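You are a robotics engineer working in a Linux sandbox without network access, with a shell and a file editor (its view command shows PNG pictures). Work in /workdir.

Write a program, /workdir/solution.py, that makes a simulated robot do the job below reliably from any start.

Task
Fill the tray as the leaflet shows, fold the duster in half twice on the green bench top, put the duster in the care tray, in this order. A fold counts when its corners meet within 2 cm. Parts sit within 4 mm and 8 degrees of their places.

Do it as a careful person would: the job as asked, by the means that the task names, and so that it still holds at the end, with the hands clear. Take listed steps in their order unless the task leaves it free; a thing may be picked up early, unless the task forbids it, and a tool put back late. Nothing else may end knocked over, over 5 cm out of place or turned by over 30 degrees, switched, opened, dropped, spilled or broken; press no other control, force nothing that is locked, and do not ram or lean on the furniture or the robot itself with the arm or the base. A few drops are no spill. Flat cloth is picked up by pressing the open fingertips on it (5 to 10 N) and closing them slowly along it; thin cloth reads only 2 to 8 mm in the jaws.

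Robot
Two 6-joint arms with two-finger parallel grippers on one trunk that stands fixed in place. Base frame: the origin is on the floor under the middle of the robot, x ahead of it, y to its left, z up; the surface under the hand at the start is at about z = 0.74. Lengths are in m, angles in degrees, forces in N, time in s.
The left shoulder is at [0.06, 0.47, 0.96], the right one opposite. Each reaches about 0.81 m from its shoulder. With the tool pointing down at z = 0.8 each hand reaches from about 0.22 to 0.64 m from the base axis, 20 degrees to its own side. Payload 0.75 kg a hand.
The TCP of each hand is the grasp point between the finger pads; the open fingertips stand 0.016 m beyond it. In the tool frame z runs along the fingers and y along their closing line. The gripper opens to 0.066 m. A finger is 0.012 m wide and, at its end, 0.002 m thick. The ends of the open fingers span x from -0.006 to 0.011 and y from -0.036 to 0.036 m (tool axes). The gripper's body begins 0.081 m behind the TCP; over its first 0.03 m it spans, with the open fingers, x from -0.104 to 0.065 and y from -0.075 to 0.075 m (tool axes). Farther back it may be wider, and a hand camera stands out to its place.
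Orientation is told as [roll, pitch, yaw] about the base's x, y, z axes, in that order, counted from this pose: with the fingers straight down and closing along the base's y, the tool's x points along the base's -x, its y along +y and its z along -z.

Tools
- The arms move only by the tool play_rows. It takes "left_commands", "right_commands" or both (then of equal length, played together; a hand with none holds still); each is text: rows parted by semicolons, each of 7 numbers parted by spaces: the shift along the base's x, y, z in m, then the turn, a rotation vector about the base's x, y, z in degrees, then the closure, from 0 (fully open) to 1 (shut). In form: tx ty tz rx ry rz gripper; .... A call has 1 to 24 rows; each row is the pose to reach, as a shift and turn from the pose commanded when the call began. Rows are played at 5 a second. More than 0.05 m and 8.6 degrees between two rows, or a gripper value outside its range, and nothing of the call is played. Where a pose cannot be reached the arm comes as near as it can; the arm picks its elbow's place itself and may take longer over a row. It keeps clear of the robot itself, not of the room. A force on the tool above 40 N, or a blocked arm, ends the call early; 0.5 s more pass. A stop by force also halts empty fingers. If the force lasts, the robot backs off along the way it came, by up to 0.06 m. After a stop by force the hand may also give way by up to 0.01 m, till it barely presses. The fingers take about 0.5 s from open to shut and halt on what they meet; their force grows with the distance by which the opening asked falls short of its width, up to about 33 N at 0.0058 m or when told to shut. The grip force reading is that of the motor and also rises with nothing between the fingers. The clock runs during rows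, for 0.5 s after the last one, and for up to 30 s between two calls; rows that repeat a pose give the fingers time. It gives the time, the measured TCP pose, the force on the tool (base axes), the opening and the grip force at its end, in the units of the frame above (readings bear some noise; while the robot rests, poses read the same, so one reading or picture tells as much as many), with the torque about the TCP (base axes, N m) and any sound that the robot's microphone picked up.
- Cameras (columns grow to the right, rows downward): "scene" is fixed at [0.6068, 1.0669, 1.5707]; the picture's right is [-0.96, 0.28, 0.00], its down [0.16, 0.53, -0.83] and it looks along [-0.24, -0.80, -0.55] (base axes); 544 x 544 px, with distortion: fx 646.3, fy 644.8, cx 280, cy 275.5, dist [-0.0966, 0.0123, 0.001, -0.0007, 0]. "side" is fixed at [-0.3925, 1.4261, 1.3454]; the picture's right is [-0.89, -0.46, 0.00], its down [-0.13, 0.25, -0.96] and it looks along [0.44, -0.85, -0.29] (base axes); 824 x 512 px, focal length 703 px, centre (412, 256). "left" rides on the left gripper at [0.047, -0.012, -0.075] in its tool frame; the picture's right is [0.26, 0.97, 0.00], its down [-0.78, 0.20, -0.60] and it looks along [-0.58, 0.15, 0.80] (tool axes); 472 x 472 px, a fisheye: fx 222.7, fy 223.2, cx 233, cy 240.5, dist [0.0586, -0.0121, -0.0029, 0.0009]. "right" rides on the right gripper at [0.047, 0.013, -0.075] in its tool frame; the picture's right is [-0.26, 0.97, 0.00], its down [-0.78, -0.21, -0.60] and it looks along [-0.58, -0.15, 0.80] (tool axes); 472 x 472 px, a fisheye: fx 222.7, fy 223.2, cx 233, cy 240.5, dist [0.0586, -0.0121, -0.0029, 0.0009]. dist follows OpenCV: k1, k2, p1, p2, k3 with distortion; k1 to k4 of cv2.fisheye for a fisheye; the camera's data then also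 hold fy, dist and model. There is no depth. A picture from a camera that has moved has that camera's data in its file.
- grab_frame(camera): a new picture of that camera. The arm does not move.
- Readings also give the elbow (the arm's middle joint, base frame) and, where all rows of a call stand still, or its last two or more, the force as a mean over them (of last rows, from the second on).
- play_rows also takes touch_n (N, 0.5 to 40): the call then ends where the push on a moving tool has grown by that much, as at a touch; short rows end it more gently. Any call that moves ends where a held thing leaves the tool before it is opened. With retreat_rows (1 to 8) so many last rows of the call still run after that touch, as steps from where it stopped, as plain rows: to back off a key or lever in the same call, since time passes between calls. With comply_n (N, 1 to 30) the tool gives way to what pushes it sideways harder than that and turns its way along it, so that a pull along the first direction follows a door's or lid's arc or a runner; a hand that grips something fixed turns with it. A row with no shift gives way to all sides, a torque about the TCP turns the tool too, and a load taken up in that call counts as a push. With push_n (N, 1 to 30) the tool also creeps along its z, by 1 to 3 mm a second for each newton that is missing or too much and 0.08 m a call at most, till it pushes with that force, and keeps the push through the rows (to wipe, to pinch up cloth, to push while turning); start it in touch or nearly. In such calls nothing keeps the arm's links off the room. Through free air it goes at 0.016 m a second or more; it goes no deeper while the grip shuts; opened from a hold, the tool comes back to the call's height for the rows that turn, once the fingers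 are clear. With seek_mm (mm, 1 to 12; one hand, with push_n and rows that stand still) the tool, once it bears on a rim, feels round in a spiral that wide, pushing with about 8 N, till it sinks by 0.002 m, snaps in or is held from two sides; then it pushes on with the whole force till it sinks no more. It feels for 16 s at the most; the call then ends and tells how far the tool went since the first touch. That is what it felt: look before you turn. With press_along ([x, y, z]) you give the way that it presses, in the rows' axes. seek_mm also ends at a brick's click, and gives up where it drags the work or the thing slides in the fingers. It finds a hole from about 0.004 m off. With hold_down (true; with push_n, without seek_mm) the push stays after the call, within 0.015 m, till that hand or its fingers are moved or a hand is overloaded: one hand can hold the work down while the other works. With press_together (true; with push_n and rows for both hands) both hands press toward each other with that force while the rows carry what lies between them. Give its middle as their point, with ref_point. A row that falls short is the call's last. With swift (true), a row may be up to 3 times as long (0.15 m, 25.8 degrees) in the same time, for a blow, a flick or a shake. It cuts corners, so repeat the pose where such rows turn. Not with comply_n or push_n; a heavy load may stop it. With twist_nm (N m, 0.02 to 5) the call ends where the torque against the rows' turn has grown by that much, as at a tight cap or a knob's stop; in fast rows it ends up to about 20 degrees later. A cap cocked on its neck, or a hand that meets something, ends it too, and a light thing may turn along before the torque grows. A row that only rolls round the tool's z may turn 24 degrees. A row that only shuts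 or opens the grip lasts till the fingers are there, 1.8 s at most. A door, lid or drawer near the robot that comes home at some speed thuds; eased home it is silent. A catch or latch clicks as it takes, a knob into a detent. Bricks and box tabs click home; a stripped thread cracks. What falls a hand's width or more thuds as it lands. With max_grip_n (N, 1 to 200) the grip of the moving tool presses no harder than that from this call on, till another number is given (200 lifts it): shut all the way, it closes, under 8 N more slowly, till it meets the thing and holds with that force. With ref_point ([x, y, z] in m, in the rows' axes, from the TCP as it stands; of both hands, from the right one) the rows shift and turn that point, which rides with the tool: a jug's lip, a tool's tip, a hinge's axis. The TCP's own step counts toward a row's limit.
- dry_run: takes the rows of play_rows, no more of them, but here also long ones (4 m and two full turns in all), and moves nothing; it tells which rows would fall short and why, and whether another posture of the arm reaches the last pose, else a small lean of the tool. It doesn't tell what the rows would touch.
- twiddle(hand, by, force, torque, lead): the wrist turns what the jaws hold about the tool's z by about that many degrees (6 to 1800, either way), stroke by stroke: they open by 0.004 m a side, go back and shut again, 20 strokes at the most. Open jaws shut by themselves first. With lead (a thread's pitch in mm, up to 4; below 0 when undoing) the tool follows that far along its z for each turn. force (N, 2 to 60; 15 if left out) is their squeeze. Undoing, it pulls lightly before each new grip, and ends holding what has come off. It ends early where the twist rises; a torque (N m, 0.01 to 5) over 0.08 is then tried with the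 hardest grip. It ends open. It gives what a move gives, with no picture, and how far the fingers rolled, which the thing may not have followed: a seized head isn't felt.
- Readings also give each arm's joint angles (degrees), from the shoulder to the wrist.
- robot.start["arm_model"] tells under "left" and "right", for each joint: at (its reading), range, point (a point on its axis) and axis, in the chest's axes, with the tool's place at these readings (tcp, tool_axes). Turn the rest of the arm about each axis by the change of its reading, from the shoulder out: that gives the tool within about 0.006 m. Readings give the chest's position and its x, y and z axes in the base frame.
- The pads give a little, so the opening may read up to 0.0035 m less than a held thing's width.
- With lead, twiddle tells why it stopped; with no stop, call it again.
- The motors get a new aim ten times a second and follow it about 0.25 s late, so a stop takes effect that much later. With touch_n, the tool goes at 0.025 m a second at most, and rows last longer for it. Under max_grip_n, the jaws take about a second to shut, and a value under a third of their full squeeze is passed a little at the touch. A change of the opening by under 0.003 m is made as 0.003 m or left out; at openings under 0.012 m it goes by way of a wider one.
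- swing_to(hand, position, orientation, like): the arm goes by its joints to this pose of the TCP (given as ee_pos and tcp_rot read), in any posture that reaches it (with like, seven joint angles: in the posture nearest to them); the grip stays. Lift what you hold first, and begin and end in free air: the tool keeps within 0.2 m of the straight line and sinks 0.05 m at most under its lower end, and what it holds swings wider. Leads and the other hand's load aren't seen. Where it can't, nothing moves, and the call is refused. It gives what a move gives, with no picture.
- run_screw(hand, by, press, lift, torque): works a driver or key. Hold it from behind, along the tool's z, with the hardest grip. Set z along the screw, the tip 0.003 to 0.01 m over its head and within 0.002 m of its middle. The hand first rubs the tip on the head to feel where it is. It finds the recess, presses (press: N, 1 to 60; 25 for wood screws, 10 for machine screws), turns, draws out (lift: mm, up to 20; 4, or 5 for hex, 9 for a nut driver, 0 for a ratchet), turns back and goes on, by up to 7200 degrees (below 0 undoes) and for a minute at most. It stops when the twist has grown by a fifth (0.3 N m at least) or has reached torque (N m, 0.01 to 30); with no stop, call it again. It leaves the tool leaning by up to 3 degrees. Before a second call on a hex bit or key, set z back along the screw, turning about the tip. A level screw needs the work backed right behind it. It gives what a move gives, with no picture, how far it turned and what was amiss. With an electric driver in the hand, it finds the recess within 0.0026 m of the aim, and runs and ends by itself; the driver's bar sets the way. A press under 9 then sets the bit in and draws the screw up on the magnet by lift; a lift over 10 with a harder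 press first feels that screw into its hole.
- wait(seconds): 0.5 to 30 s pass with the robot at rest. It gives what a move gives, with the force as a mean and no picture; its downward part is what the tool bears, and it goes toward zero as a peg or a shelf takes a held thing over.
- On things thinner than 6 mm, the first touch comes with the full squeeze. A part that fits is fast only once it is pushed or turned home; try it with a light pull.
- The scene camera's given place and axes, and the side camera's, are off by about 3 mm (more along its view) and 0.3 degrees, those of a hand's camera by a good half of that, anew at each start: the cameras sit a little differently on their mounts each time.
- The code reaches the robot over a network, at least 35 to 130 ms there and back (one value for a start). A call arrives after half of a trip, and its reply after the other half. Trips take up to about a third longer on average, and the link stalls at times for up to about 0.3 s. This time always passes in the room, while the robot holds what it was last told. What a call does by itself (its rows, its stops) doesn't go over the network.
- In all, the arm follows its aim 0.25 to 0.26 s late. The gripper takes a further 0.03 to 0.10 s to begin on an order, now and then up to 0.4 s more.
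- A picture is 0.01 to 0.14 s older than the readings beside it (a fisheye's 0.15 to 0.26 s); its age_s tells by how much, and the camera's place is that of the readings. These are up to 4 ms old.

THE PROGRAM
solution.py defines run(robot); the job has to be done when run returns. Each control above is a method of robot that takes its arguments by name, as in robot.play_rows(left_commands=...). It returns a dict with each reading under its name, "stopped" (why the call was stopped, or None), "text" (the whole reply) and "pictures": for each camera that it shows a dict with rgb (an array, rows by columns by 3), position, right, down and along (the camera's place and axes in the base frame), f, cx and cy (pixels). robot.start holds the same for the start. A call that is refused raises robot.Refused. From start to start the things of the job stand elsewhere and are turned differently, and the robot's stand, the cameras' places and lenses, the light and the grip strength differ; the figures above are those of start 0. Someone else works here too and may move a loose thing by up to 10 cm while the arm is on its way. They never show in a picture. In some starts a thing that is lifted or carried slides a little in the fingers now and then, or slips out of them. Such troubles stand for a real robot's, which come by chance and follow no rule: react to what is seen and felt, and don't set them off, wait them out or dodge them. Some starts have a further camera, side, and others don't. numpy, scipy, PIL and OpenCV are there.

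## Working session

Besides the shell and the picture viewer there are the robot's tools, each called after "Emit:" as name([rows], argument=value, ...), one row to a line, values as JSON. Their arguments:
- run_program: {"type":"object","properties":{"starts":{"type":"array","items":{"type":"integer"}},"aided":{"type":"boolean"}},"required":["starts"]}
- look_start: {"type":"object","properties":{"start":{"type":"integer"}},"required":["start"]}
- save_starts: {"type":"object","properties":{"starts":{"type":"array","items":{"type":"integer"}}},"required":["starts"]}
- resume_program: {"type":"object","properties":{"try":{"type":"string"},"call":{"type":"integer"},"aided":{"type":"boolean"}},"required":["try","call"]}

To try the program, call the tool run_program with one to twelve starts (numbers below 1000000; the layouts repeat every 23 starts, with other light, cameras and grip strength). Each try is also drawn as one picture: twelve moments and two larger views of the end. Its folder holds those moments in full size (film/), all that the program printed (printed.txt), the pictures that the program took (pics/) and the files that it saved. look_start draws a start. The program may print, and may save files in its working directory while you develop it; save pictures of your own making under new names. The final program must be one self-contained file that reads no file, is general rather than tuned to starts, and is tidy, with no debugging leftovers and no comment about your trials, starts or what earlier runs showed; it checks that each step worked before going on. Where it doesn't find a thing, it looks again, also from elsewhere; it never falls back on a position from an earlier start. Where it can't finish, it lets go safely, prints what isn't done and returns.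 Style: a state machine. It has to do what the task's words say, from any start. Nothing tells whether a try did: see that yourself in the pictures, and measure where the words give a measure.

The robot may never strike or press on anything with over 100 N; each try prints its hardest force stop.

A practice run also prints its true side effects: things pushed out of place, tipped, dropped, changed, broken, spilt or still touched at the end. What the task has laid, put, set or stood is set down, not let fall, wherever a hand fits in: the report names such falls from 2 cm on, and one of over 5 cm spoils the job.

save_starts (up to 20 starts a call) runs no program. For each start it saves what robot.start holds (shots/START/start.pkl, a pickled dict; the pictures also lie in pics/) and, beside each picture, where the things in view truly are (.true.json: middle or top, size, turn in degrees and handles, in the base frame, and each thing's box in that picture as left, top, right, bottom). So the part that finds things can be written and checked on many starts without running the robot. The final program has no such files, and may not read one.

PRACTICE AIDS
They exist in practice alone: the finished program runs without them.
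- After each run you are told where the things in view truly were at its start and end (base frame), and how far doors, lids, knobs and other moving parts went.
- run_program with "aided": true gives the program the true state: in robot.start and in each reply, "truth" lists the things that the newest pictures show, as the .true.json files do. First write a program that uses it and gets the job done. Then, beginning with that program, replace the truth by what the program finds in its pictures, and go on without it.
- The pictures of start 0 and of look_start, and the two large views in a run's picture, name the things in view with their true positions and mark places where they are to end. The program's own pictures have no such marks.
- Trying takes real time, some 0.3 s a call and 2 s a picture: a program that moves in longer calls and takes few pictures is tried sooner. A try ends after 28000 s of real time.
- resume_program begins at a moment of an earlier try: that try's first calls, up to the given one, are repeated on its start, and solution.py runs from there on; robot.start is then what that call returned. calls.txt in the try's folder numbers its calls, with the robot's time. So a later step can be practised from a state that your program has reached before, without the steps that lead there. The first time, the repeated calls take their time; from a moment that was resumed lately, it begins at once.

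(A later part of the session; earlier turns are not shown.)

```bash
cd /workdir && cat src/s3_site.py src/s3b_outline.py src/s5_cloth.py src/s9_main.py
```

```text
# ---------------------------------------------------------------- the bench

class Load:
    """A part in a hand: its frame is in the tool's, with y along the closing line."""

    def __init__(self, arm, part, frame):
        self.arm, self.part, self.frame = arm, part, frame

    @property
    def pose(self):
        return self.arm.pose @ self.frame

    @property
    def gripped(self):
        return self.arm.width > self.part.radius

    def hand_for(self, frame):
        return frame @ inverse(self.frame)


class Site:
    """What the hand cameras have shown of the bench."""

    CELLS = np.stack(np.meshgrid(np.arange(0.2, 0.8, 0.01), np.arange(-0.8, 0.66, 0.01)), axis=-1).reshape(-1, 2)
    CLOTH_HEIGHT = 0.065

    def __init__(self, body):
        self.body, self.atlas = body, Atlas(body.arms)
        self.bare = np.zeros(len(self.CELLS), bool)
        self.yellow = np.zeros(len(self.CELLS), bool)
        self.parts = []           # the marks of the parts that are still on the bench
        self.tray = self.edge = None
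        self.tray_touched = False
        self.tray_seen = None     # the tray's frame in the last picture
        self.filled = 0           # how many of the leaflet's steps are done
        self.load = None

    def look(self, arm, hunt=False):
        """Takes a picture and notes what it shows; gives it and the marks of the parts in it."""
        picture = self.body.picture(arm)
        if self.load and self.load.arm is arm:
            self.see_load(picture)
        tray = self.see_tray(picture, hunt)
        fits = self.see_parts(picture)
        edge = picture.find_bench_edge() if picture.pos[0] < 0.45 else None
        known = self.parts + [m for m in (self.edge, None if self.tray_touched else self.tray) if m]
        everything = fits + [fit for fit in (tray, edge) if fit]
        marks = dict(zip(everything, self.atlas.add(picture, everything, known)))
        self.tray_seen = tray and tray.frame
        if tray:
            self.tray, self.tray_touched = marks[tray], False
        if edge:
            self.edge = marks[edge]
        seen = [marks[fit] for fit in fits]
        self.parts = seen + [m for m in self.parts if m not in seen and not self.is_gone(m, picture, seen)]
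        self.see_ground(picture)
        return picture, seen

    def see_load(self, picture):
        load = self.load
        guess = picture.hand @ load.frame
        fit = picture.fit(load.part, guess, [0.002, 0.0005, 0.002, 0.6, 2, 0.01], (5, 3, 2))
        if not fit.good(0.7):
            slid = [nudged(guess, np.r_[-drop * UP, 0, 0, 0]) @ pose(UP * load.part.grip, turn([0, lean, 0])) @ pose(-UP * load.part.grip)
                    for drop in (0, 0.006, 0.012) for lean in (-16, -8, 0, 8, 16)]
            others = [picture.fit(load.part, frame, [0.004, 0.0005, 0.004, 0.6, 6, 0.01], (10, 7, 5, 3, 2)) for frame in slid]
            fit = max([fit] + others, key=lambda f: f.share)
        if fit.good():
            load.frame = inverse(picture.hand) @ fit.frame
        picture.hide(apply(picture.hand @ load.frame, load.part.hull()))

    def see_tray(self, picture, hunt):
        fit = None
        if self.tray and dist(self.tray.pos[:2], picture.pos[:2]) < 0.3:
            shown = picture.open.copy()
            for step in range(self.filled):
                picture.hide(apply(self.tray.frame @ TRAY.seat(step), TRAY.POCKETS[step][0].hull()))
            fit = picture.fit_tray(self.tray.frame)
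            picture.open = shown
        return fit or (picture.find_tray() if hunt else None)

    def see_parts(self, picture):
        def where(points):
            near = np.linalg.norm(points - picture.pos[:2], axis=1) < min(0.3, 1.5 * (picture.pos[2] - BENCH_Z))
            return near & (points[:, 0] > 0.2) & (points[:, 0] < 0.7) & (self.from_tray(points) > 0.005)

        wanted = [pocket[0] for pocket in TRAY.POCKETS[self.filled + bool(self.load):]]
        slack = [0.004, 0.004, 0.004, 3, 3, 0.01]
        found = [fit for part in PARTS if part in wanted for fit in picture.search(part, [pose(at((0, 0)))], where, slack)
                 if fit.good(0.65 if part is CORK else 0.6)]
        again = [picture.fit_part(m.shape, m.frame, slack) for m in self.parts if where(m.pos[None, :2])[0]]
        found = [fit for fit in found + [f for f in again if f.good(0.65) and f.rate > 0.35] if tilt(fit.frame) < 12]
        fits = []
        for fit in sorted(found, key=lambda f: -f.rate * f.share):
            apart = all(dist(fit.pos, f.pos) > 0.8 * (fit.shape.radius + f.shape.radius) for f in fits)
            if apart and sum(f.shape is fit.shape for f in fits) < wanted.count(fit.shape):
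                fits.append(fit)
        return fits

    def is_gone(self, mark, picture, seen):
        if any(dist(mark.pos, m.pos) < mark.shape.radius + m.shape.radius + 0.005 for m in seen):
            return True
        axis = apply(mark.frame, UP * np.linspace(0.2, 0.9, 4)[:, None] * mark.shape.height)
        green = sample(picture.like(COLOUR["bench"]), picture.pixels(axis)) > 0.6
        return dist(mark.pos[:2], picture.pos[:2]) < 0.2 and picture.sees(axis).all() and green.all()

    def see_ground(self, picture):
        for mark in self.parts:
            picture.hide(apply(mark.frame, mark.shape.hull()))
        points = np.c_[self.CELLS, np.full(len(self.CELLS), BENCH_Z)]
        slant = np.linalg.norm(self.CELLS - picture.pos[:2], axis=1) / (picture.pos[2] - BENCH_Z)
        shown, pixels = picture.sees(points), picture.pixels(points)
        bare, yellow = (sample(picture.like(COLOUR[name]), pixels) > 0.4 for name in ("bench", "cloth"))
        steep = shown & (slant < 0.7)
        self.bare[steep], self.yellow[steep] = bare[steep], yellow[steep]
        self.bare |= shown & bare & (slant < 1.5)
        self.yellow &= ~self.bare & (self.from_tray(self.CELLS) > 0.01)

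    def from_tray(self, points):
        """How far these points (x, y) lie outside the tray."""
        if not self.tray:
            return np.ones(len(points))
        local = (points - self.tray.pos[:2]) @ self.tray.frame[:2, :2]
        return (np.abs(local) - TRAY.HALF).max(axis=1)

    def obstacles(self, but=None):
        """Rows of x, y, radius and height."""
        parts = [[*m.pos[:2], m.shape.radius, m.shape.height] for m in self.parts if m is not but]
        cloth = [[*cell, -0.01, self.CLOTH_HEIGHT] for cell in self.CELLS[self.yellow]]
        tray = [[*cell, 0.005, TRAY.HEIGHT] for cell in self.CELLS[np.abs(self.from_tray(self.CELLS) + 0.005) < 0.006]]
        return np.array(parts + cloth + tray + [[9, 9, 0, 0]])


# ---------------------------------------------------------------- the duster as it lies

SIDE = 0.288                      # the duster's side


class Tip:
    """A point of the outline that may be one of the duster's corners."""

    def __init__(self, ring, index):
        around = np.roll(ring, -index, axis=0)
        self.pos = at(around[0])
        self.angles = [wrap(heading(around[-n] - around[0]) - heading(around[n] - around[0]) - 180) + 180 for n in (6, 12, 25)]
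        self.inward = heading(unit(around[15] - around[0]) + unit(around[-15] - around[0]))
        self.bent = sum(from_line(side, side[0], side[-1]).max() for side in (around[3:30], around[-30:-3]))
        near, middle, _ = self.angles
        self.odds = np.exp(-(max(near - 105, 0) / 25) ** 2 - (max(middle - 97, 0) / 20) ** 2) / (1 + (self.bent / 0.012) ** 2)


class Outline:
    """The duster's outline on the bench, put together from pictures."""

    STEP, FIRST = 0.002, np.array([0.14, -0.7])
    GRID = np.stack(np.meshgrid(np.arange(0.14, 0.82, STEP), np.arange(-0.7, 0.66, STEP), [BENCH_Z + 0.001]), axis=-1)[:, :, 0]

    def __init__(self, pictures):
        votes, weights = np.zeros(self.GRID.shape[:2]), np.full(self.GRID.shape[:2], 1e-9)
        for picture in pictures:
            pixels = picture.pixels(self.GRID)
            cloth = picture.like(COLOUR["cloth"])
            other = np.maximum(picture.like(COLOUR["bench"]), picture.like(COLOUR["wood"]))
            weight = sample(picture.open, pixels) * (0.3 / np.linalg.norm(self.GRID - picture.pos, axis=2)) ** 6
            votes, weights = votes + weight * sample(cloth - np.maximum(other, 0.25), pixels), weights + weight
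        self.known = weights > 0.01
        mask = np.uint8((votes > 0) & self.known)
        contours, _ = cv2.findContours(cv2.morphologyEx(mask, cv2.MORPH_CLOSE, np.ones((3, 3))), cv2.RETR_EXTERNAL, cv2.CHAIN_APPROX_NONE)
        contour = max(contours, key=cv2.contourArea, default=np.zeros((1, 1, 2), np.int32))
        self.area = cv2.contourArea(contour) * self.STEP ** 2
        self.found = self.area > 0.006
        if not self.found:
            return
        self.mask = cv2.drawContours(0 * mask, [contour], 0, 1, -1)
        self.middle = at(self.GRID[self.mask > 0].mean(axis=0))
        self.unseen = self.GRID[(cv2.dilate(self.mask, np.ones((5, 5))) > 0) & ~self.known]
        points = contour[:, 0] if cv2.contourArea(contour, True) > 0 else contour[::-1, 0]
        points = sum(np.roll(points, n, axis=0) for n in (-1, 0, 1)) / 3 * self.STEP + self.FIRST
        run = np.cumsum(np.linalg.norm(points - np.roll(points, 1, axis=0), axis=1))
        self.ring = np.stack([np.interp(np.arange(0, run[-1], self.STEP), run, c, period=run[-1]) for c in points.T], axis=1)

    def covers(self, point):
        column, row = np.round((np.asarray(point[:2]) - self.FIRST) / self.STEP).astype(int)
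        return bool(self.mask[row, column])

    def tips(self):
        ahead, behind = (np.roll(self.ring, n, axis=0) - self.ring for n in (-8, 8))
        sharp = (unit(ahead) * unit(behind)).sum(axis=1) - 2 * (ahead[:, 0] * behind[:, 1] < ahead[:, 1] * behind[:, 0])
        peak = sharp >= np.max([np.roll(sharp, n) for n in range(-10, 11)], axis=0)
        return [Tip(self.ring, i) for i in np.flatnonzero(peak & (sharp > -0.87))]

    def quad(self):
        """Four corners that span the outline, anticlockwise, and how far the outline strays from their sides."""
        corners = cv2.boxPoints(cv2.minAreaRect(self.ring.astype(np.float32))).astype(float)
        corners = corners[np.argsort([heading(c - self.middle[:2]) for c in corners])]
        for _ in range(3):
            away = np.array([from_line(self.ring, a, b) for a, b in zip(corners, np.roll(corners, -1, axis=0))])
            lines = []
            for i in range(4):
                own = self.ring[away.argmin(axis=0) == i]
                if len(own) < 10:
                    return np.array([at(c) for c in corners]), 1.0
                dx, dy, x, y = cv2.fitLine(own.astype(np.float32), cv2.DIST_L1, 0, 1e-4, 1e-3)[:, 0]
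                lines.append(np.cross([x, y, 1], [x + dx, y + dy, 1]))
            meets = np.cross(np.roll(lines, 1, axis=0), lines)
            corners = meets[:, :2] / (meets[:, 2:] + 1e-12)
        return np.array([at(c) for c in corners]), float(away.min(axis=0).max())


class Folding:
    """Spreads the duster, folds it and puts it into the tray."""

    def __init__(self, body, site):
        self.body, self.site = body, site
        self.outline = None
        self.grasps = {}          # the tip that each hand is to take
        self.rounds = 0
        self.random = np.random.default_rng(0)

    @property
    def place(self):
        """The middle of the spot where the duster is spread."""
        site = self.site
        y = max(0.0, apply(site.tray.frame, np.array([[1, 1, 0], [-1, 1, 0]]) * np.r_[TRAY.HALF, 0])[:, 1].max() + SIDE / 2 + 0.04)
        edge = site.edge.pos[0] + (y - site.edge.pos[1]) * site.edge.frame[0, 1] if site.edge else 0.27
        return at((edge + 0.035 + SIDE / 2, y))

    def leaning(self, arm, pos, yaw):
        """The TCP at pos, leaning away from the shoulder as far as the reach asks."""
        poses = (tool(pos, yaw, lean, arm.azimuth(pos)) for lean in range(0, 90, 2))
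        return next((hand for hand in poses if arm.stretch(hand) < arm.LONGEST - 0.005), tool(pos, yaw, 80, arm.azimuth(pos)))

    def level(self, arm, pos, closing):
        """A pose over pos with both fingertips on the bench and the closing line near a heading; None if out of reach."""
        azimuth = arm.azimuth(pos)
        side = wrap(closing - 90 - azimuth, 180)
        for share in (1, 0.8, 0.6, 0.4, 0.2, 0):
            for lean in range(0, int(25 + 20 * (1 - share * abs(side) / 90)), 2):
                hand = tool(pos, azimuth + share * side, lean)
                hand = shifted(hand, -TIP * hand[:3, 2])
                if arm.reaches(hand) and arm.reaches(shifted(hand, UP * 0.06)):
                    return hand
        return None

    def view(self, arm, spot, distance, yaw):
        """A pose from which the hand's camera has the spot in the middle of its free view."""
        for lean in range(0, 60, 3):
            hand = tool(spot, yaw, lean, arm.azimuth(spot)) @ pose([-0.047, 0, 0.075 - distance])
            if arm.reaches(hand):
                break
        return hand

    def look(self, spot):
        """Looks the duster over from above with both hands, till its whole outline is known."""
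        body, pictures = self.body, []
        for attempt in range(4):
            turned = (0, 0, 30, -30)[attempt]
            middle = at((np.clip(spot[0], 0.3, 0.6), np.clip(spot[1], -0.3, 0.3)))
            body.go({arm: [raised(arm.pose, 0.12), (self.view(arm, middle + [0, 0.13 * side, 0], 0.38, turned), FULL_OPEN)]
                     for arm, side in zip(body.arms, (1, -1))}, rest=2)
            pictures += [body.picture(arm) for arm in body.arms]
            self.outline = outline = Outline(pictures)
            if outline.found and not len(outline.unseen):
                break
            spot = (outline.middle + outline.unseen.mean(axis=0)) / 2 if outline.found else at((0.45, 0.25 * (-1) ** attempt))
        if not outline.found:
            raise Setback("the duster was not found")
        return outline

    def pinch(self, arm, hand, opening):
        """Presses the open fingertips on the cloth and closes them along it."""
        body = self.body
        body.go({arm: [(shifted(hand, UP * 0.04), opening), shifted(hand, UP * 0.028)]}, step=0.02, rest=1)
        body.come_down(arm, shifted(hand, UP * 0.014), within=0.002, tries=3)
        body.shift({arm: [-UP * depth for depth in np.arange(0.005, 0.04, 0.005)]}, touch_n=4)
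        for _ in range(3):
            if not body.play({arm: [(arm.reading, width) for width in np.r_[np.linspace(arm.width, 0, 9)[1:], 0]]}, push_n=6):
                break
        body.shift({arm: [UP * 0.01, UP * 0.02, UP * 0.028]})
        if not self.holds(arm):
            raise Setback("the fingers did not catch the duster")

    @staticmethod
    def holds(arm):
        return 0.0005 < arm.width < 0.02

    def carry(self, paths, **options):
        self.body.go(paths, rest=1, **options)
        if not all(self.holds(arm) for arm in paths):
            raise Setback("the duster slipped out of the fingers")

    def release(self, arms, opening=0.03):
        body = self.body
        body.grip({arm: opening for arm in arms}, rest=2)
        body.shift({arm: [UP * h for h in np.arange(0.015, 0.11, 0.015)] for arm in arms})

    def tip_grasp(self, arm, tip):
        return self.level(arm, tip.pos + 0.017 * along(tip.inward), tip.inward)

    def spread(self):
        """Looks how the duster lies and chooses the next step to get it flat."""
        body, site = self.body, self.site
        self.rounds += 1
        seen = site.CELLS[site.yellow]
        outline = self.look(self.outline.middle if self.outline and self.outline.found else np.median(seen, axis=0) if len(seen) else self.place)
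        corners, stray = outline.quad()
        sides = np.linalg.norm(corners - np.roll(corners, 1, axis=0), axis=1)
        if stray < 0.016 and np.abs(sides - SIDE).max() < 0.016:
            if dist(outline.middle, self.place) < 0.04 and abs(wrap(heading(corners[1] - corners[0]), 90)) < 12:
                return State.FOLD
        tips = [tip for tip in outline.tips() if tip.pos[0] > self.place[0] - SIDE / 2 - 0.025]
        hands = {(arm, tip): self.tip_grasp(arm, tip) for arm in body.arms for tip in tips}
        worth = {key: (key[1].odds + 0.05) * self.random.uniform(0.7, 1) * (1 - (180 - tilt(hand)) / 100)
                 for key, hand in hands.items() if hand is not None}
        pairs = [(worth[body.left, a] * worth[body.right, b] * np.interp(dist(a.pos, b.pos) / SIDE, [0.6, 0.9, 1.03, 1.08], [0.3, 1, 1, 0], 0), a, b)
                 for a in tips for b in tips if (body.left, a) in worth and (body.right, b) in worth and a.pos[1] > b.pos[1] - 0.03]
        score, a, b = max(pairs, key=lambda pair: pair[0], default=(0, None, None))
        if score > 0.02 and outline.area > 0.3 * SIDE ** 2:
            self.grasps = {body.left: hands[body.left, a], body.right: hands[body.right, b]}
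            return State.HANG
        if not worth:
            raise Setback("the duster is out of reach")
        arm, tip = max(worth, key=worth.get)
        self.grasps = {arm: hands[arm, tip]}
        return State.DRAG

    def take(self):
        body = self.body
        for arm in body.arms:
            if arm not in self.grasps:
                body.park(arm)
        body.go({arm: [raised(arm.pose, 0.12), (shifted(hand, UP * 0.07), 0.04)] for arm, hand in self.grasps.items()}, rest=1)
        for arm, hand in self.grasps.items():
            self.pinch(arm, hand, 0.04)

    def drag(self):
        """Lets the duster hang from one tip and draws it out along the bench."""
        self.take()
        (arm, hand), = self.grasps.items()
        side, place, yaw = np.sign(arm.shoulder[1]), self.place, heading(hand[:3, 1]) - 90
        course = [(-0.13, 0.43), (-0.13, 0.43), (-0.13, 0.39), (-0.06, 0.24), (0.06, 0.1), (0.2, 0.035)]
        spots = [arm.pos + UP * 0.2] + [at((place[0] - 0.03, place[1] + side * y), height) for y, height in course]
        self.carry({arm: [self.leaning(arm, spot, yaw if i == 0 else arm.azimuth(spot)) for i, spot in enumerate(spots)]}, step=0.03)
        self.release([arm])
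        self.outline.middle = place
        return State.SPREAD

    def hang(self):
        """Lets the duster hang between both hands and lays it out away from the robot."""
        body, place = self.body, self.place
        self.take()
        across = body.left.pos - body.right.pos
        start, span, turned = (body.left.pos + body.right.pos) / 2, dist(across[:2], 0), 90 - heading(across)
        yaws = {arm: heading(arm.pose[:3, 1]) - 90 for arm in body.arms}
        last = {arm: np.clip(wrap(yaws[arm] + turned), *bounds) for arm, bounds in zip(body.arms, ((-100, 30), (-30, 100)))}

        def both(course):
            return {arm: [self.leaning(arm, middle + side * width / 2 * along(90 - turned * (1 - share)), yaws[arm] + share * (last[arm] - yaws[arm]))
                          for middle, width, share in course] for arm, side in zip(body.arms, (1, -1))}

        near = place[0] - SIDE / 2
        top = at((near - 0.01, place[1]), 0.34)
        self.carry(both([(start + UP * 0.12, span, 0)] + [(at(start, 0.26) * (1 - s) + top * s, span, s) for s in (0.25, 0.5, 0.75, 1)]), step=0.03)
        body.move(both([(top, SIDE - 0.035, 1)]), step=0.005, touch_n=6)
        span = dist(body.left.pos, body.right.pos)
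        course = [(-0.01, 0.3), (0.06, 0.19), (0.16, 0.09), (SIDE - 0.02, 0.035)]
        self.carry(both([(at((near + x, place[1]), height), span, 1) for x, height in course]), step=0.03)
        self.release(body.arms)
        self.outline.middle = place
        return State.SPREAD


# ---------------------------------------------------------------- the state machine

class Job:
    SETBACKS = 5

    def __init__(self, robot):
        self.body = Body(robot)
        self.site = Site(self.body)
        self.filling = filling = Filling(self.body, self.site)
        self.folding = folding = Folding(self.body, self.site)
        self.handlers = {State.SURVEY: filling.survey, State.CHOOSE: filling.choose, State.SEARCH: filling.search,
                         State.PICK: filling.pick, State.RELAY: filling.relay, State.INSERT: filling.insert,
                         State.CHECK: filling.check, State.SPREAD: folding.spread, State.DRAG: folding.drag,
                         State.HANG: folding.hang, State.FOLD: lambda: State.DONE}

    def run(self):
        state, setbacks, steps = State.SURVEY, 0, 0
        while state is not State.DONE and setbacks < self.SETBACKS and steps < 60:
            steps += 1
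            try:
                state = self.handlers[state]()
            except Setback as setback:
                setbacks += 1
                print(f"{state.name.lower()}: {str(setback)[:90]}")
                state = self.filling.recover()


def run(robot):
    Job(robot).run()
```

```bash
cd /workdir && for f in dev/cx.py dev/rs.py dev/e6.py dev/e8.py dev/e9.py dev/e7.py dev/lg.sh dev/use.sh dev/all.py dev/harness.py dev/ev.py; do echo "#### $f"; cat $f; done
```

```text
#### dev/cx.py
"""cloth experiments: survey, parts cleared away with the truth"""
import ev, traceback
from ev import *
from data import NAME
def corners():
    d=ev.REC.thing('duster'); return np.array(d[0]['own_corners']) if d else None
def dus(tag,job=None,cam=None):
    if cam: job.body.call('grab_frame',camera=cam)
    d=ev.REC.thing('duster')
    log('  TRUE',tag,d and (' '.join('(%d %d %d)'%tuple(x) for x in corners()*1000),d[0]['lies_open'],d[0]['top_z']))
def clear(job):
    b=job.body; job.body.call('grab_frame',camera='scene')
    T=[t for t in ev.REC.start['truth']+ev.REC.truth if t['name'] in NAME]; P=[]
    for t in T:
        if all(dist(t['centre'],u['centre'])>0.01 for u in P): P.append(t)
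    for k,t in enumerate(sorted(P,key=lambda t:-t['foot_top_z'][1])):
        p=at(t['centre'],NAME[t['name']].grip-0.005); arm=b.left if p[1]>-0.03 else b.right; b.park(b.other(arm)); s=np.sign(arm.shoulder[1])
        h=job.folding.leaning(arm,p,arm.azimuth(p))
        b.move({arm:[raised(arm.pose,0.14),(raised(h,0.13),FULL_OPEN),h]},step=0.049,rest=1); b.grip({arm:0})
        b.move({arm:[raised(h,0.15),tool([0.3+0.05*k,0.75*s,0.88]),tool([0.3+0.05*k,0.75*s,0.8])]},step=0.049); b.grip({arm:FULL_OPEN},rest=0)
    job.site.parts=[]
def begin(robot):
    job=prepare(robot); job.handlers[State.SURVEY](); clear(job); log('place',job.folding.place*1000)
    def say(s,o,*a):
        c,st=o.quad(); dus('look')
        return 'area %.2f stray %.0f quad %s'%(o.area/SIDE**2,st*1000,(c[:,:2]*1000).ravel())
    spy(Folding,'look',say)
    spy(Folding,'pinch',lambda s,r,arm,*a,**k:'%s %.1f'%(arm.side,arm.width*1000))
    spy(Folding,'spread',lambda s,r:' '.join('%s%s'%(a.side,h[:2,3]*1000) for a,h in s.grasps.items()))
    return job
def flatten(job,n=14):
    state=State.SPREAD
    for _ in range(n):
        try: state=job.handlers[state]()
        except Setback as e:
            job.folding.release(job.body.arms); state=State.SPREAD
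        if state is State.FOLD: return True
def crumple(job):
    f=job.folding; b=job.body; r=f.random; o=f.outline
    for _ in range(200):
        p=at(o.middle[:2]+r.uniform(-0.12,0.12,2)); h=f.level(b.left,p,r.uniform(0,180))
        if o.covers(p) and h is not None: break
    f.grasps={b.left:h}
    try:
        f.take(); q=at((r.uniform(0.38,0.5),r.uniform(0.0,0.25)))
        b.move({b.left:[f.leaning(b.left,x,0) for x in (p+UP*0.3,q+UP*0.33,q+UP*0.12)]})
    except Setback: pass
    f.release([b.left]); o.middle=q
def run(robot):
    job=begin(robot); job.folding.random=np.random.default_rng(int(abs(robot.start['left_ee_pos'][0])*1e4))
    for k in range(2):
        log('FLAT',flatten(job))
        if k==0: crumple(job)
#### dev/rs.py
"""resumed experiments: the calibration comes from the earlier try"""
from cx import *
import pickle
def resume(robot,run):
    st=calls(run)[0]
    for k in ('arm_model','chest position','chest axes'): robot.start.setdefault(k,st[k])
    job=prepare(robot)
    for h,(e,c) in pickle.load(open(f'/workdir/runs/{run}/cal.pkl','rb')).items():
        a=getattr(job.body,h); a.errors,a.camera_shift=e,c
    return job
class X:
    def __init__(s,robot,run):
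        s.job=resume(robot,run); s.b=s.job.body; s.f=s.job.folding; s.L,s.R=s.b.left,s.b.right
    def tr(s,t): dus(t,s.job,'scene'); return corners()
    def tip(s,arm): return apply(arm.pose,[0.0035,0,TIP])
    def pinch(s,arm,h,w,push=8):
        b=s.b; h=h@pose([-0.0035,0,0])
        b.go({arm:[raised(arm.pose,0.08),(shifted(h,UP*0.04),w)]},rest=1)
        b.come_down(arm,shifted(h,UP*0.014),within=0.0015,tries=3)
        b.shift({arm:[-UP*d for d in np.arange(0.005,0.04,0.005)]},touch_n=4); t0=s.tip(arm); s.even(arm,push)
        for _ in range(3):
            if not b.play({arm:[(arm.reading,x) for x in np.r_[np.arange(arm.width-0.005,0.002,-0.005),0,0]]},push_n=push,press_along=[0,0,-1]): break
        log('pinch',arm.side,'%.1f'%(arm.width*1e3),'aim',apply(h,[0.0035,0,TIP])*1e3,'touch',t0*1e3,'end',s.tip(arm)*1e3)
    def even(s,arm,push):
        b=s.b; out=[]; roll=lambda: np.degrees(np.arcsin(arm.pose[2,1])); step=-roll()
        for _ in range(8):
            ax=unit(np.cross(arm.pose[:3,1],UP))
            b.shift({arm:[np.r_[0,0,0,ax*step]]*3},push_n=push,press_along=[0,0,-1],ref_point=list(arm.pose[:3,2]*TIP))
            u=-(arm.torque@ax)/(max(arm.force[2],3)*(arm.width/2+0.003)); out.append('%.2f:%.2f'%(roll(),u))
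            if arm.force[2]<push-2.5: step=0; continue
            if abs(u)<0.4: break
            step=-np.sign(u)*max(0.3,np.sign(u)*roll())
        log('even',*out)
    def hand(s,arm,p,yaw,lean,toward):
        for l in range(int(lean),80,2):
            h=tool(p,yaw,l,toward)@pose([-0.0035,0,-TIP])
            if arm.reaches(h): break
        return h
    def peek(s,arm,p,d=0.25):
        s.b.go({arm:[raised(arm.pose,0.08),(s.f.view(arm,at(p),d,arm.azimuth(p)),FULL_OPEN)]},rest=2); s.b.picture(arm)
def gaps(c): return ' '.join('%d%d:%.0f'%(i,j,dist(c[i],c[j])*1e3) for i in range(4) for j in range(i) if dist(c[i],c[j])<0.1)
#### dev/e6.py
from rs import *
DOWN=[0,0,-1]
def undo(x,arm):
    x.b.play({arm:[(arm.reading,v) for v in np.arange(0.008,0.058,0.006)]},push_n=3,press_along=DOWN); x.b.shift({arm:[UP*0.02,UP*0.04]})
def ridge(x,arm,ends,lean=0,inset=0.016,w=0.04,tries=3,least=0.0005):
    """ends(): the two ends of the edge, and a point inside"""
    s=np.sign(arm.shoulder[1])
    for k in range(tries):
        a,c,m=ends(); u=unit((c-a)*[1,1,0]); n=np.cross(UP,u); n*=np.sign(n@(m-a)); p=at((a+c)/2+inset*n)
        h=tool(p,heading(n),lean)@pose([0,0,-TIP]); x.pinch(arm,h,w)
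        a,c,m=ends(); t=x.tip(arm); da,db=dist(t[:2],a[:2]),dist(t[:2],c[:2]); log('RIDGE %.0f %.0f'%(da*1e3,db*1e3)); x.b.picture(arm)
        if k==tries-1 or (abs(da-db)<0.011 and arm.width>least): return
        undo(x,arm)
def fold1(x):
    b,f,L,R=x.b,x.f,x.L,x.R
    c=x.tr('start'); m=c.mean(0); x.idx=idx=np.argsort([heading(q-m) for q in c])   # near-right, far-right, far-left, near-left
    def ends(i,j):
        def g(): c=x.tr('c')[idx]; return c[i],c[j],c.mean(0)
        return g
    ridge(x,R,ends(0,1)); ridge(x,L,ends(3,2))
    span=dist(x.tip(L),x.tip(R))
    def both(C): return {a:[x.hand(a,at((X_,s*span/2),z),-90*s,l,-20*s) for X_,z,l in C] for a,s in ((L,1),(R,-1))}
    b.go({a:[shifted(a.pose,UP*0.14)] for a in b.arms},step=0.02)
    b.go(both([(0.55,0.17,20)]),step=0.02,rest=3); x.tr('hanging')
    b.go(both([(0.54,0.13,25),(0.49,0.08,30),(0.42,0.035,30),(0.36,0.01,30),(0.34,0.002,30)]),step=0.02,rest=2); x.tr('laid'); log(x.tip(L)*1e3,x.tip(R)*1e3)
    b.grip({L:0.012,R:0.012},rest=2); b.shift({a:[-a.pose[:3,2]*d for d in (0.01,0.025,0.04,0.07)] for a in b.arms}); c=x.tr('fold1'); log(gaps(c))
def box(x):
    x.tr('box'); return np.array(ev.REC.thing('duster')[0]['corners'])
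def run(robot):
    x=X(robot,'014_start12'); b,f,L,R=x.b,x.f,x.L,x.R
    fold1(x); b.park(R); q=box(x); log(q*1e3); m=q.mean(0); x.peek(L,m,0.33)
    h=tool(at(m,TIP),0,0); b.go({L:[(shifted(h,UP*0.03),FULL_OPEN)]},rest=1); b.shift({L:[-UP*d for d in np.arange(0.005,0.05,0.005)]},touch_n=4); x.even(L,6)
    for k in range(2):
        b.shift({L:[np.r_[0.0005*i,0.002*i,0,0,0,-5*i] for i in range(1,10)]},push_n=6,press_along=DOWN); x.tr('turned')
    b.shift({L:[UP*0.02,UP*0.05]}); c=x.tr('turned'); log(gaps(c)); x.peek(L,m,0.33)
    def ends(side):
        def g():
            q=box(x); q=q[np.argsort(side*q[:,1])[2:]]; return q[0],q[1],q.mean(0)-[0,0.07*side,0]
        return g
    b.park(L); ridge(x,R,ends(-1),30,tries=1); ridge(x,L,ends(1),30,tries=1)
    span=dist(x.tip(L),x.tip(R)); y=(x.tip(L)[1]+x.tip(R)[1])/2
    def both(C): return {a:[pose(at((X_,y+s*span/2),z),turn([0,-l,0]))@tool([0,0,0],-90*s,30)@pose([-0.0035,0,-TIP]) for X_,z,l in C] for a,s in ((L,1),(R,-1))}
    b.go({a:[shifted(a.pose,UP*0.14)] for a in b.arms},step=0.02)
    b.go(both([(0.53,0.17,10)]),step=0.02,rest=3); x.tr('hanging')
    b.go(both([(0.52,0.13,15),(0.47,0.08,20),(0.40,0.035,20),(0.35,0.012,20),(0.33,0.006,20)]),step=0.02,rest=2); x.tr('laid'); log(x.tip(L)*1e3,x.tip(R)*1e3)
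    b.grip({L:0.014,R:0.014},rest=2); b.shift({a:[-a.pose[:3,2]*d for d in (0.01,0.025,0.04,0.07)] for a in b.arms}); c=x.tr('fold2'); log(gaps(c))
    b.park(L); x.peek(R,(0.39,y),0.25)
#### dev/e8.py
from e6 import *
def fold1(x,y=0.0):
    b,f,L,R=x.b,x.f,x.L,x.R
    c=x.tr('start'); m=c.mean(0); x.idx=idx=np.argsort([heading(q-m) for q in c])   # near-right, far-right, far-left, near-left
    def ends(i,j):
        def g(): c=x.tr('c')[idx]; return c[i],c[j],c.mean(0)
        return g
    ridge(x,L,ends(3,2),15,inset=0.012,tries=2); ridge(x,R,ends(0,1),15,inset=0.012,tries=2)
    span=dist(x.tip(L),x.tip(R)); log('span',span*1e3)
    def both(C): return {a:[pose(at((X_,y+s*span/2),z),turn([0,-l,0]))@tool([0,0,0],-90*s,15)@pose([-0.0035,0,-TIP]) for X_,z,l in C] for a,s in ((L,1),(R,-1))}
    b.go({a:[shifted(a.pose,UP*0.14)] for a in b.arms},step=0.02)
    b.go(both([(0.53,0.17,20)]),step=0.02,rest=3); x.tr('hanging'); log(L.force,R.force,dist(x.tip(L),x.tip(R))*1e3)
    for k in range(3):
        b.shift({L:[[0,0.004,0],[0,0.008,0]],R:[[0,-0.004,0],[0,-0.008,0]]}); span=dist(x.tip(L),x.tip(R)); log(L.force,R.force,span*1e3,L.width,R.width)
        if span>0.256 or R.force[1]-L.force[1]>8: break
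    x.tr('stretched')
    log(b.move(both([(0.52,0.13,25),(0.47,0.08,25),(0.40,0.035,25),(0.35,0.012,20),(0.33,0.004,20)]),step=0.02,rest=2)); x.tr('laid'); log(x.tip(L)*1e3,x.tip(R)*1e3)
    b.grip({L:0.03,R:0.03},rest=2); b.shift({a:[UP*d for d in (0.01,0.025,0.04,0.07)] for a in b.arms}); c=x.tr('fold1'); log(gaps(c))
def run(robot):
    x=X(robot,'014_start12'); b,f,L,R=x.b,x.f,x.L,x.R
    fold1(x); b.park(R); x.peek(L,(0.4,0),0.33)
    for arm,w,push,sy in ((L,0.066,8,0.08),(R,0.054,8,-0.08),(L,0.054,14,0.0)):
        b.park(b.other(arm)); c=x.tr('before')[x.idx]; a,e=(c[0]+c[1])/2,(c[2]+c[3])/2; u=unit((e-a)*[1,1,0]); n=np.cross(UP,u)
        p=at((a+e)/2+sy*u+0.025*n); h=f.level(arm,p,heading(u)); x.pinch(arm,h,w,push); x.tr('pinched'); b.picture(arm)
        b.shift({arm:[UP*d for d in (0.02,0.04,0.06,0.075)]}); x.tr('lifted'); b.picture(arm); log('width %.1f'%(arm.width*1e3))
        b.shift({arm:[-UP*d for d in np.arange(0.005,0.09,0.005)]},touch_n=4)
        x.b.play({arm:[(arm.reading,v) for v in np.arange(0.012,0.067,0.006)]},push_n=4,press_along=DOWN); x.b.shift({arm:[UP*0.02,UP*0.04]})
    x.tr('end'); x.peek(L,(0.4,0),0.33)
#### dev/e9.py
from e6 import *
def H(arm,p,pitch,trail=0,yaw=0,roll=0):
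    s=np.sign(arm.shoulder[1])
    return pose(p,turn(UP*yaw)@turn([0,-trail,0]))@tool([0,0,0],-90*s,pitch)@pose([-0.0035,0,-TIP])
def scoop(x,arm,p,yaw,pitch,t,w,push=8):
    """p: the middle between the fingers; the inner finger is the far one"""
    b=x.b; h=H(arm,at(p,t/2),pitch,np.degrees(t/(w+0.003)),yaw); ax=np.cross(along(yaw),UP)
    b.go({arm:[raised(arm.pose,0.08),(shifted(h,UP*0.04),w)]},rest=1)
    b.come_down(arm,shifted(h,UP*0.014),within=0.0015,tries=3)
    b.shift({arm:[-UP*d for d in np.arange(0.005,0.04,0.005)]},touch_n=4); out=[]; step=0
    for _ in range(8):
        b.shift({arm:[np.r_[0,0,0,ax*step]]*3},push_n=push,press_along=DOWN,ref_point=list(arm.pose[:3,2]*TIP))
        u=-(arm.torque@ax)/(max(arm.force[2],3)*(arm.width/2+0.003)); out.append('%.1f:%.2f'%(np.degrees(np.arcsin(arm.pose[2,1])),u))
        if arm.force[2]<push-2.5: step=0; continue
        if abs(u)<0.55: break
        step=-np.sign(u)*0.7
    log('even',*out); b.picture(arm)
    for _ in range(3):
        if not b.play({arm:[(arm.reading,v) for v in np.r_[np.arange(arm.width-0.005,0.002,-0.005),0,0]]},push_n=push,press_along=DOWN): break
    log('scoop %.1f'%(arm.width*1e3),x.tip(arm)*1e3); b.shift({arm:[UP*0.01,UP*0.025]}); b.picture(arm); x.tr('scooped')
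def carry(x,pitch,held,target,full,X0=0.30):
    b,L,R=x.b,x.L,x.R; span=dist(x.tip(L),x.tip(R)); y=(x.tip(L)[1]+x.tip(R)[1])/2
    def both(C): return {a:[H(a,at((X_,y+s*span/2),z),pitch,l) for X_,z,l in C] for a,s in ((L,1),(R,-1))}
    log(b.move(both([(0.36,0.12,0),(0.4,0.25,0),(0.36,0.33,0),(X0,0.33,0)]),step=0.025,rest=2)); x.tr('hanging')
    for k in range(4):
        if span>full or R.force[1]-L.force[1]>6: break
        b.shift({L:[[0,0.003,0],[0,0.006,0]],R:[[0,-0.003,0],[0,-0.006,0]]}); span=dist(x.tip(L),x.tip(R)); log(L.force,R.force,span*1e3)
    log(b.move(both([(X0+0.02,0.29,0),(X0+0.15,0.17,0),(X0+0.19,0.135,0)]),step=0.02,rest=2)); x.tr('half')
    for back,z,l in ((0.1,0.11,10),(0.06,0.07,20),(0.03,0.04,30),(0.012,0.02,35),(0.01,0.006,35)):
        c=x.tr('c'); T={a:c[target[a]].mean(0) for a in (L,R)}; u=unit((T[L]-T[R])*[1,1,0]); m=(T[L]+T[R])/2; n=np.cross(u,UP)
        log(b.move({a:[H(a,at(m+n*back+u*s*span/2,z),pitch,l,heading(n))] for a,s in ((L,1),(R,-1))},step=0.015,rest=2),x.tip(L)*1e3,x.tip(R)*1e3); x.tr('back')
        if z<0.05: b.picture(L); b.picture(R)
    b.grip({L:0.016,R:0.016},rest=2); b.shift({a:[-n*d+UP*d*0.8 for d in (0.008,0.016,0.03,0.05)] for a in b.arms}); c=x.tr('fold'); log(gaps(c))
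def run(robot):
    x=X(robot,'014_start12'); b,f,L,R=x.b,x.f,x.L,x.R
    c=x.tr('start'); m=c.mean(0); nr,fr,fl,nl=np.argsort([heading(q-m) for q in c])
    for arm,i,j in ((L,nl,nr),(R,nr,nl)):
        c=x.tr('c'); u=unit((c[nl]-c[nr])*[1,1,0]); n=np.cross(u,UP)
        scoop(x,arm,c[i]+unit(c[j]-c[i])*0.012+n*0.008,heading(n),15,0.0025,0.03)
    carry(x,15,None,{L:[fl],R:[fr]},0.262)
    b.park(R); x.peek(L,(0.4,0),0.3)
#### dev/e7.py
from e6 import *
def fold1(x,y=0.0):
    b,f,L,R=x.b,x.f,x.L,x.R
    c=x.tr('start'); m=c.mean(0); x.idx=idx=np.argsort([heading(q-m) for q in c])   # near-right, far-right, far-left, near-left
    def ends(i,j):
        def g(): c=x.tr('c')[idx]; return c[i],c[j],c.mean(0)
        return g
    ridge(x,R,ends(0,1),inset=0.02); ridge(x,L,ends(3,2),inset=0.02)
    span=dist(x.tip(L),x.tip(R)); log('span',span*1e3)
    def both(C): return {a:[x.hand(a,at((X_,y+s*span/2),z),-90*s,l,-20*s) for X_,z,l in C] for a,s in ((L,1),(R,-1))}
    b.go({a:[shifted(a.pose,UP*0.14)] for a in b.arms},step=0.02)
    b.go(both([(0.52,0.17,20)]),step=0.02,rest=3); x.tr('hanging')
    log(L.force,R.force,dist(x.tip(L),x.tip(R))*1e3)
    b.shift({L:[[0,d,0] for d in np.arange(0.003,0.03,0.003)],R:[[0,-d,0] for d in np.arange(0.003,0.03,0.003)]},touch_n=4); span=dist(x.tip(L),x.tip(R)); x.tr('stretched'); log(L.force,R.force,span*1e3)
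    b.move(both([(0.51,0.13,25),(0.46,0.08,25),(0.39,0.035,25),(0.34,0.012,20),(0.32,0.004,20)]),step=0.02,rest=2); x.tr('laid'); log(x.tip(L)*1e3,x.tip(R)*1e3)
    b.grip({L:0.03,R:0.03},rest=2); b.shift({a:[UP*d for d in (0.01,0.025,0.04,0.07)] for a in b.arms}); c=x.tr('fold1'); log(gaps(c))
def scoop(x,arm,edge,inward,t,w=0.04,gap=0.004,lean=0):
    """edge: point on the edge; inward: unit vector"""
    b=x.b; ax=np.cross(inward,UP)      # turning about ax lifts the inner finger
    yaw=wrap(heading(inward)-90,180); roll=lambda v: np.degrees(np.arcsin(min(0.3,t/(v+0.003))))
    p=at(edge+inward*(w/2-gap),t/2); h=pose(p,turn(ax*roll(w)))@tool([0,0,0],yaw,lean)@pose([-0.0035,0,-TIP])
    b.go({arm:[raised(arm.pose,0.08),(shifted(h,UP*0.04),w)]},rest=1)
    b.come_down(arm,shifted(h,UP*0.014),within=0.0015,tries=3)
    b.shift({arm:[-UP*d for d in np.arange(0.005,0.04,0.005)]},touch_n=4); out=[]; step=0
    for _ in range(8):
        b.shift({arm:[np.r_[0,0,0,ax*step]]*3},push_n=8,press_along=DOWN,ref_point=list(arm.pose[:3,2]*TIP))
        u=-(arm.torque@ax)/(max(arm.force[2],3)*(arm.width/2+0.003)); out.append('%.1f:%.2f'%(np.degrees(np.arcsin(arm.pose[2,1])),u))
        if arm.force[2]<5.5: step=0; continue
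        if -0.2<u<0.7: break
        step=-np.sign(u)*0.6
    log('even',*out); b.picture(arm)
    W=np.r_[np.arange(w-0.004,0.002,-0.004),0,0]; r0=arm.reading
    rows=[(nudged(r0,np.r_[0,0,0,ax*(roll(v)-roll(w))]),v) for v in W]
    st=b.play({arm:rows},push_n=8,press_along=DOWN,ref_point=list(arm.pose[:3,2]*TIP))
    if st: b.play({arm:[(arm.reading,0)]*3},push_n=8,press_along=DOWN)
    log('scoop %.1f'%(arm.width*1e3),x.tip(arm)*1e3); b.picture(arm)
def run(robot):
    x=X(robot,'014_start12'); b,f,L,R=x.b,x.f,x.L,x.R
    fold1(x,0.11); b.park(R); q=box(x); log(q*1e3); m=q.mean(0); x.peek(L,m,0.33)
    q=q[np.argsort(q[:,1])]; e=(q[0]+q[1])/2; far=(q[2]+q[3])/2; n=unit((far-e)*[1,1,0])
    scoop(x,L,e,n,0.005,lean=20); yaw=heading(n)-90
    def H(s,z,r): return pose(at(e+n*s,z),turn(-np.cross(n,UP)*r))@tool([0,0,0],yaw,20-r/2)@pose([-0.0035,0,-TIP])
    for s,z,r in ((0.07,0.06,0),(0.14,0.125,20),(0.2,0.085,35),(0.25,0.035,40),(0.275,0.012,40)):
        b.move({L:[H(s,z,r)]},step=0.02,rest=2); x.tr('carry'); b.picture(L)
    b.grip({L:0.02},rest=2); b.shift({L:[n*d+UP*d*0.7 for d in (0.01,0.025,0.04,0.06)]}); c=x.tr('fold2'); log(gaps(c))
    x.peek(L,at(e+n*0.21),0.25)
#### dev/lg.sh
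#!/bin/sh
# lg.sh runno : the log without routine lines, and the picture calls
date; for d in /workdir/runs/$1*; do grep -v "stop stopped in row.*as much as was asked\|come_down\|TRUE c \|TRUE box" $d/log.txt | cut -c1-${2:-170}; cd /workdir/dev; python3 -c "
from harness import *
st,L=calls('$(basename $d)'); print(','.join(str(i+1)+k['camera'][0] for i,(n,k,r) in enumerate(L) if n=='grab_frame'))"; done
#### dev/use.sh
#!/bin/sh
printf "import sys\nsys.path.insert(0,'/workdir/dev')\nfrom $1 import run\n" > /workdir/solution.py
#### dev/all.py
"""all.py cols run [first last]: all pictures; scene cropped round the duster, hand pictures turned upright"""
import sys
from harness import *
from base import *
cols=int(sys.argv[1]); S=1600//cols; ims=[]
for arg in sys.argv[2:]:
  run,_,idx=arg.partition(':'); st,L=calls(run.replace('s','_start')); want=eval('[*%s]'%idx) if 'range' in idx else eval('[%s]'%idx)
  for i,(n,k,r) in enumerate(L):
    if n=='grab_frame' and (not want or i+1 in want):
        p=r['pictures'][k['camera']]; im=p['rgb']
        if k['camera'] in('scene','side'):
            d=[t for t in r['truth'] if t['name']=='duster']; c=np.array(d[0]['centre']) if d else np.array([0.42,0,0.78]); cam=Cam(p)
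            u=cam.project(c); h=int(0.2*cam.f[0]/np.linalg.norm(c-cam.pos)); im=cv2.getRectSubPix(im,(2*h,2*h),tuple(map(float,u)))
        else: im=np.ascontiguousarray(im[0:340,66:406][::-1,::-1])
        im=cv2.resize(im,(S,S),interpolation=cv2.INTER_CUBIC); cv2.putText(im,f'{run[4:]}:{i+1}',(3,14),0,0.5,(255,0,255),2); ims.append(im)
wr(mont(ims,cols))
#### dev/harness.py
import pickle, numpy as np, time, glob
class Rec:
    """wraps the robot, records all calls"""
    def __init__(s,robot):
        s._r=robot; s.start=robot.start; s.Refused=robot.Refused; s.truth=robot.start.get('truth'); s.f=open('calls.pkl','wb'); s.n=0; s.clock=robot.start.get('clock',0)
        pickle.dump(robot.start,s.f); s.hook=None
    def __getattr__(s,name):
        def f(**kw):
            r=getattr(s._r,name)(**kw); s.n+=1; s.last=r; s.clock=r.get('clock',s.clock)
            if r.get('truth') is not None: s.truth=r['truth']
            pickle.dump((name,kw,r),s.f); s.f.flush()
            if s.hook: s.hook(name,kw,r)
            return r
        return f
    def thing(s,n): return [t for t in s.truth if t['name']==n]
def calls(run):
    f=open(glob.glob(f'/workdir/runs/{run}/calls.pkl')[0],'rb'); st=pickle.load(f); L=[]
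    try:
        while True: L.append(pickle.load(f))
    except EOFError: pass
    return st,L
#### dev/ev.py
"""runs the real program, with a log (log.txt) of states and stops"""
import sol
from sol import *
from harness import *
np.set_printoptions(precision=1,suppress=True,linewidth=200)
K=np.r_[[1e3]*3,1,1,1]
LOG=None
def log(*a): print('%d %.0f'%(REC.n,REC.clock),*a,file=LOG,flush=True)
def spy(cls,name,say):
    f=getattr(cls,name)
    def g(self,*a,**k):
        r=f(self,*a,**k); t=say(self,r,*a,**k)
        if t: log('  ',name,t)
        return r
    setattr(cls,name,g)
def prepare(robot):
    global LOG,REC
    LOG=open('log.txt','w'); REC=Rec(robot); job=Job(REC)
    def hook(n,k,r):
        if r.get('stopped'): log('     stop',r['stopped'][:110])
        if 'seek_mm' in k: log('     seek',[v for q,v in r.items() if 'went' in q])
    REC.hook=hook
    for s,h in list(job.handlers.items()):
        def g(s=s,h=h):
            log(s.name)
            try: return getattr(h.__self__,h.__name__)() if hasattr(h,'__self__') else h()
            except Setback as e: log('SETBACK',str(e)[:150]); raise
        job.handlers[s]=g
    spy(Body,'come_down',lambda s,r,arm,T,**k:str(offset(T,arm.pose)*K))
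    spy(Site,'see_load',lambda s,r,p:str(offset(tool([0,0,0]),inverse(s.load.frame))*K))
    spy(Filling,'choose',lambda s,r:r is State.PICK and '%s %s %s yaw %.0f lean %.0f %s'%(s.part.name,s.arm.side,s.mark.pos[:2]*1000,heading(s.grasp[:3,1])-90,180-tilt(s.grasp),s.direct))
    spy(Filling,'survey',lambda s,r:' '.join('%s%s%.2f'%(m.shape.name[:2],m.pos[:2]*1000,m.quality) for m in s.site.parts+[s.site.tray]))
    def rel(s,r,width):
        return None
    f0=Body.shift
    def shift(self,steps,**o):
        r=f0(self,steps,**o); st=job.site
        if 'touch_n' in o and st.load and st.tray_seen is not None: log('   in pocket',apply(inverse(st.tray_seen@TRAY.seat(st.filled)),st.load.pose[:3,3])*1000)
        return r
    Body.shift=shift
    spy(Filling,'is_seated',lambda s,r,*a:str(r))
    return job
def run(robot):
    job=prepare(robot); job.run(); log('END',job.site.filled,time.process_time())
```

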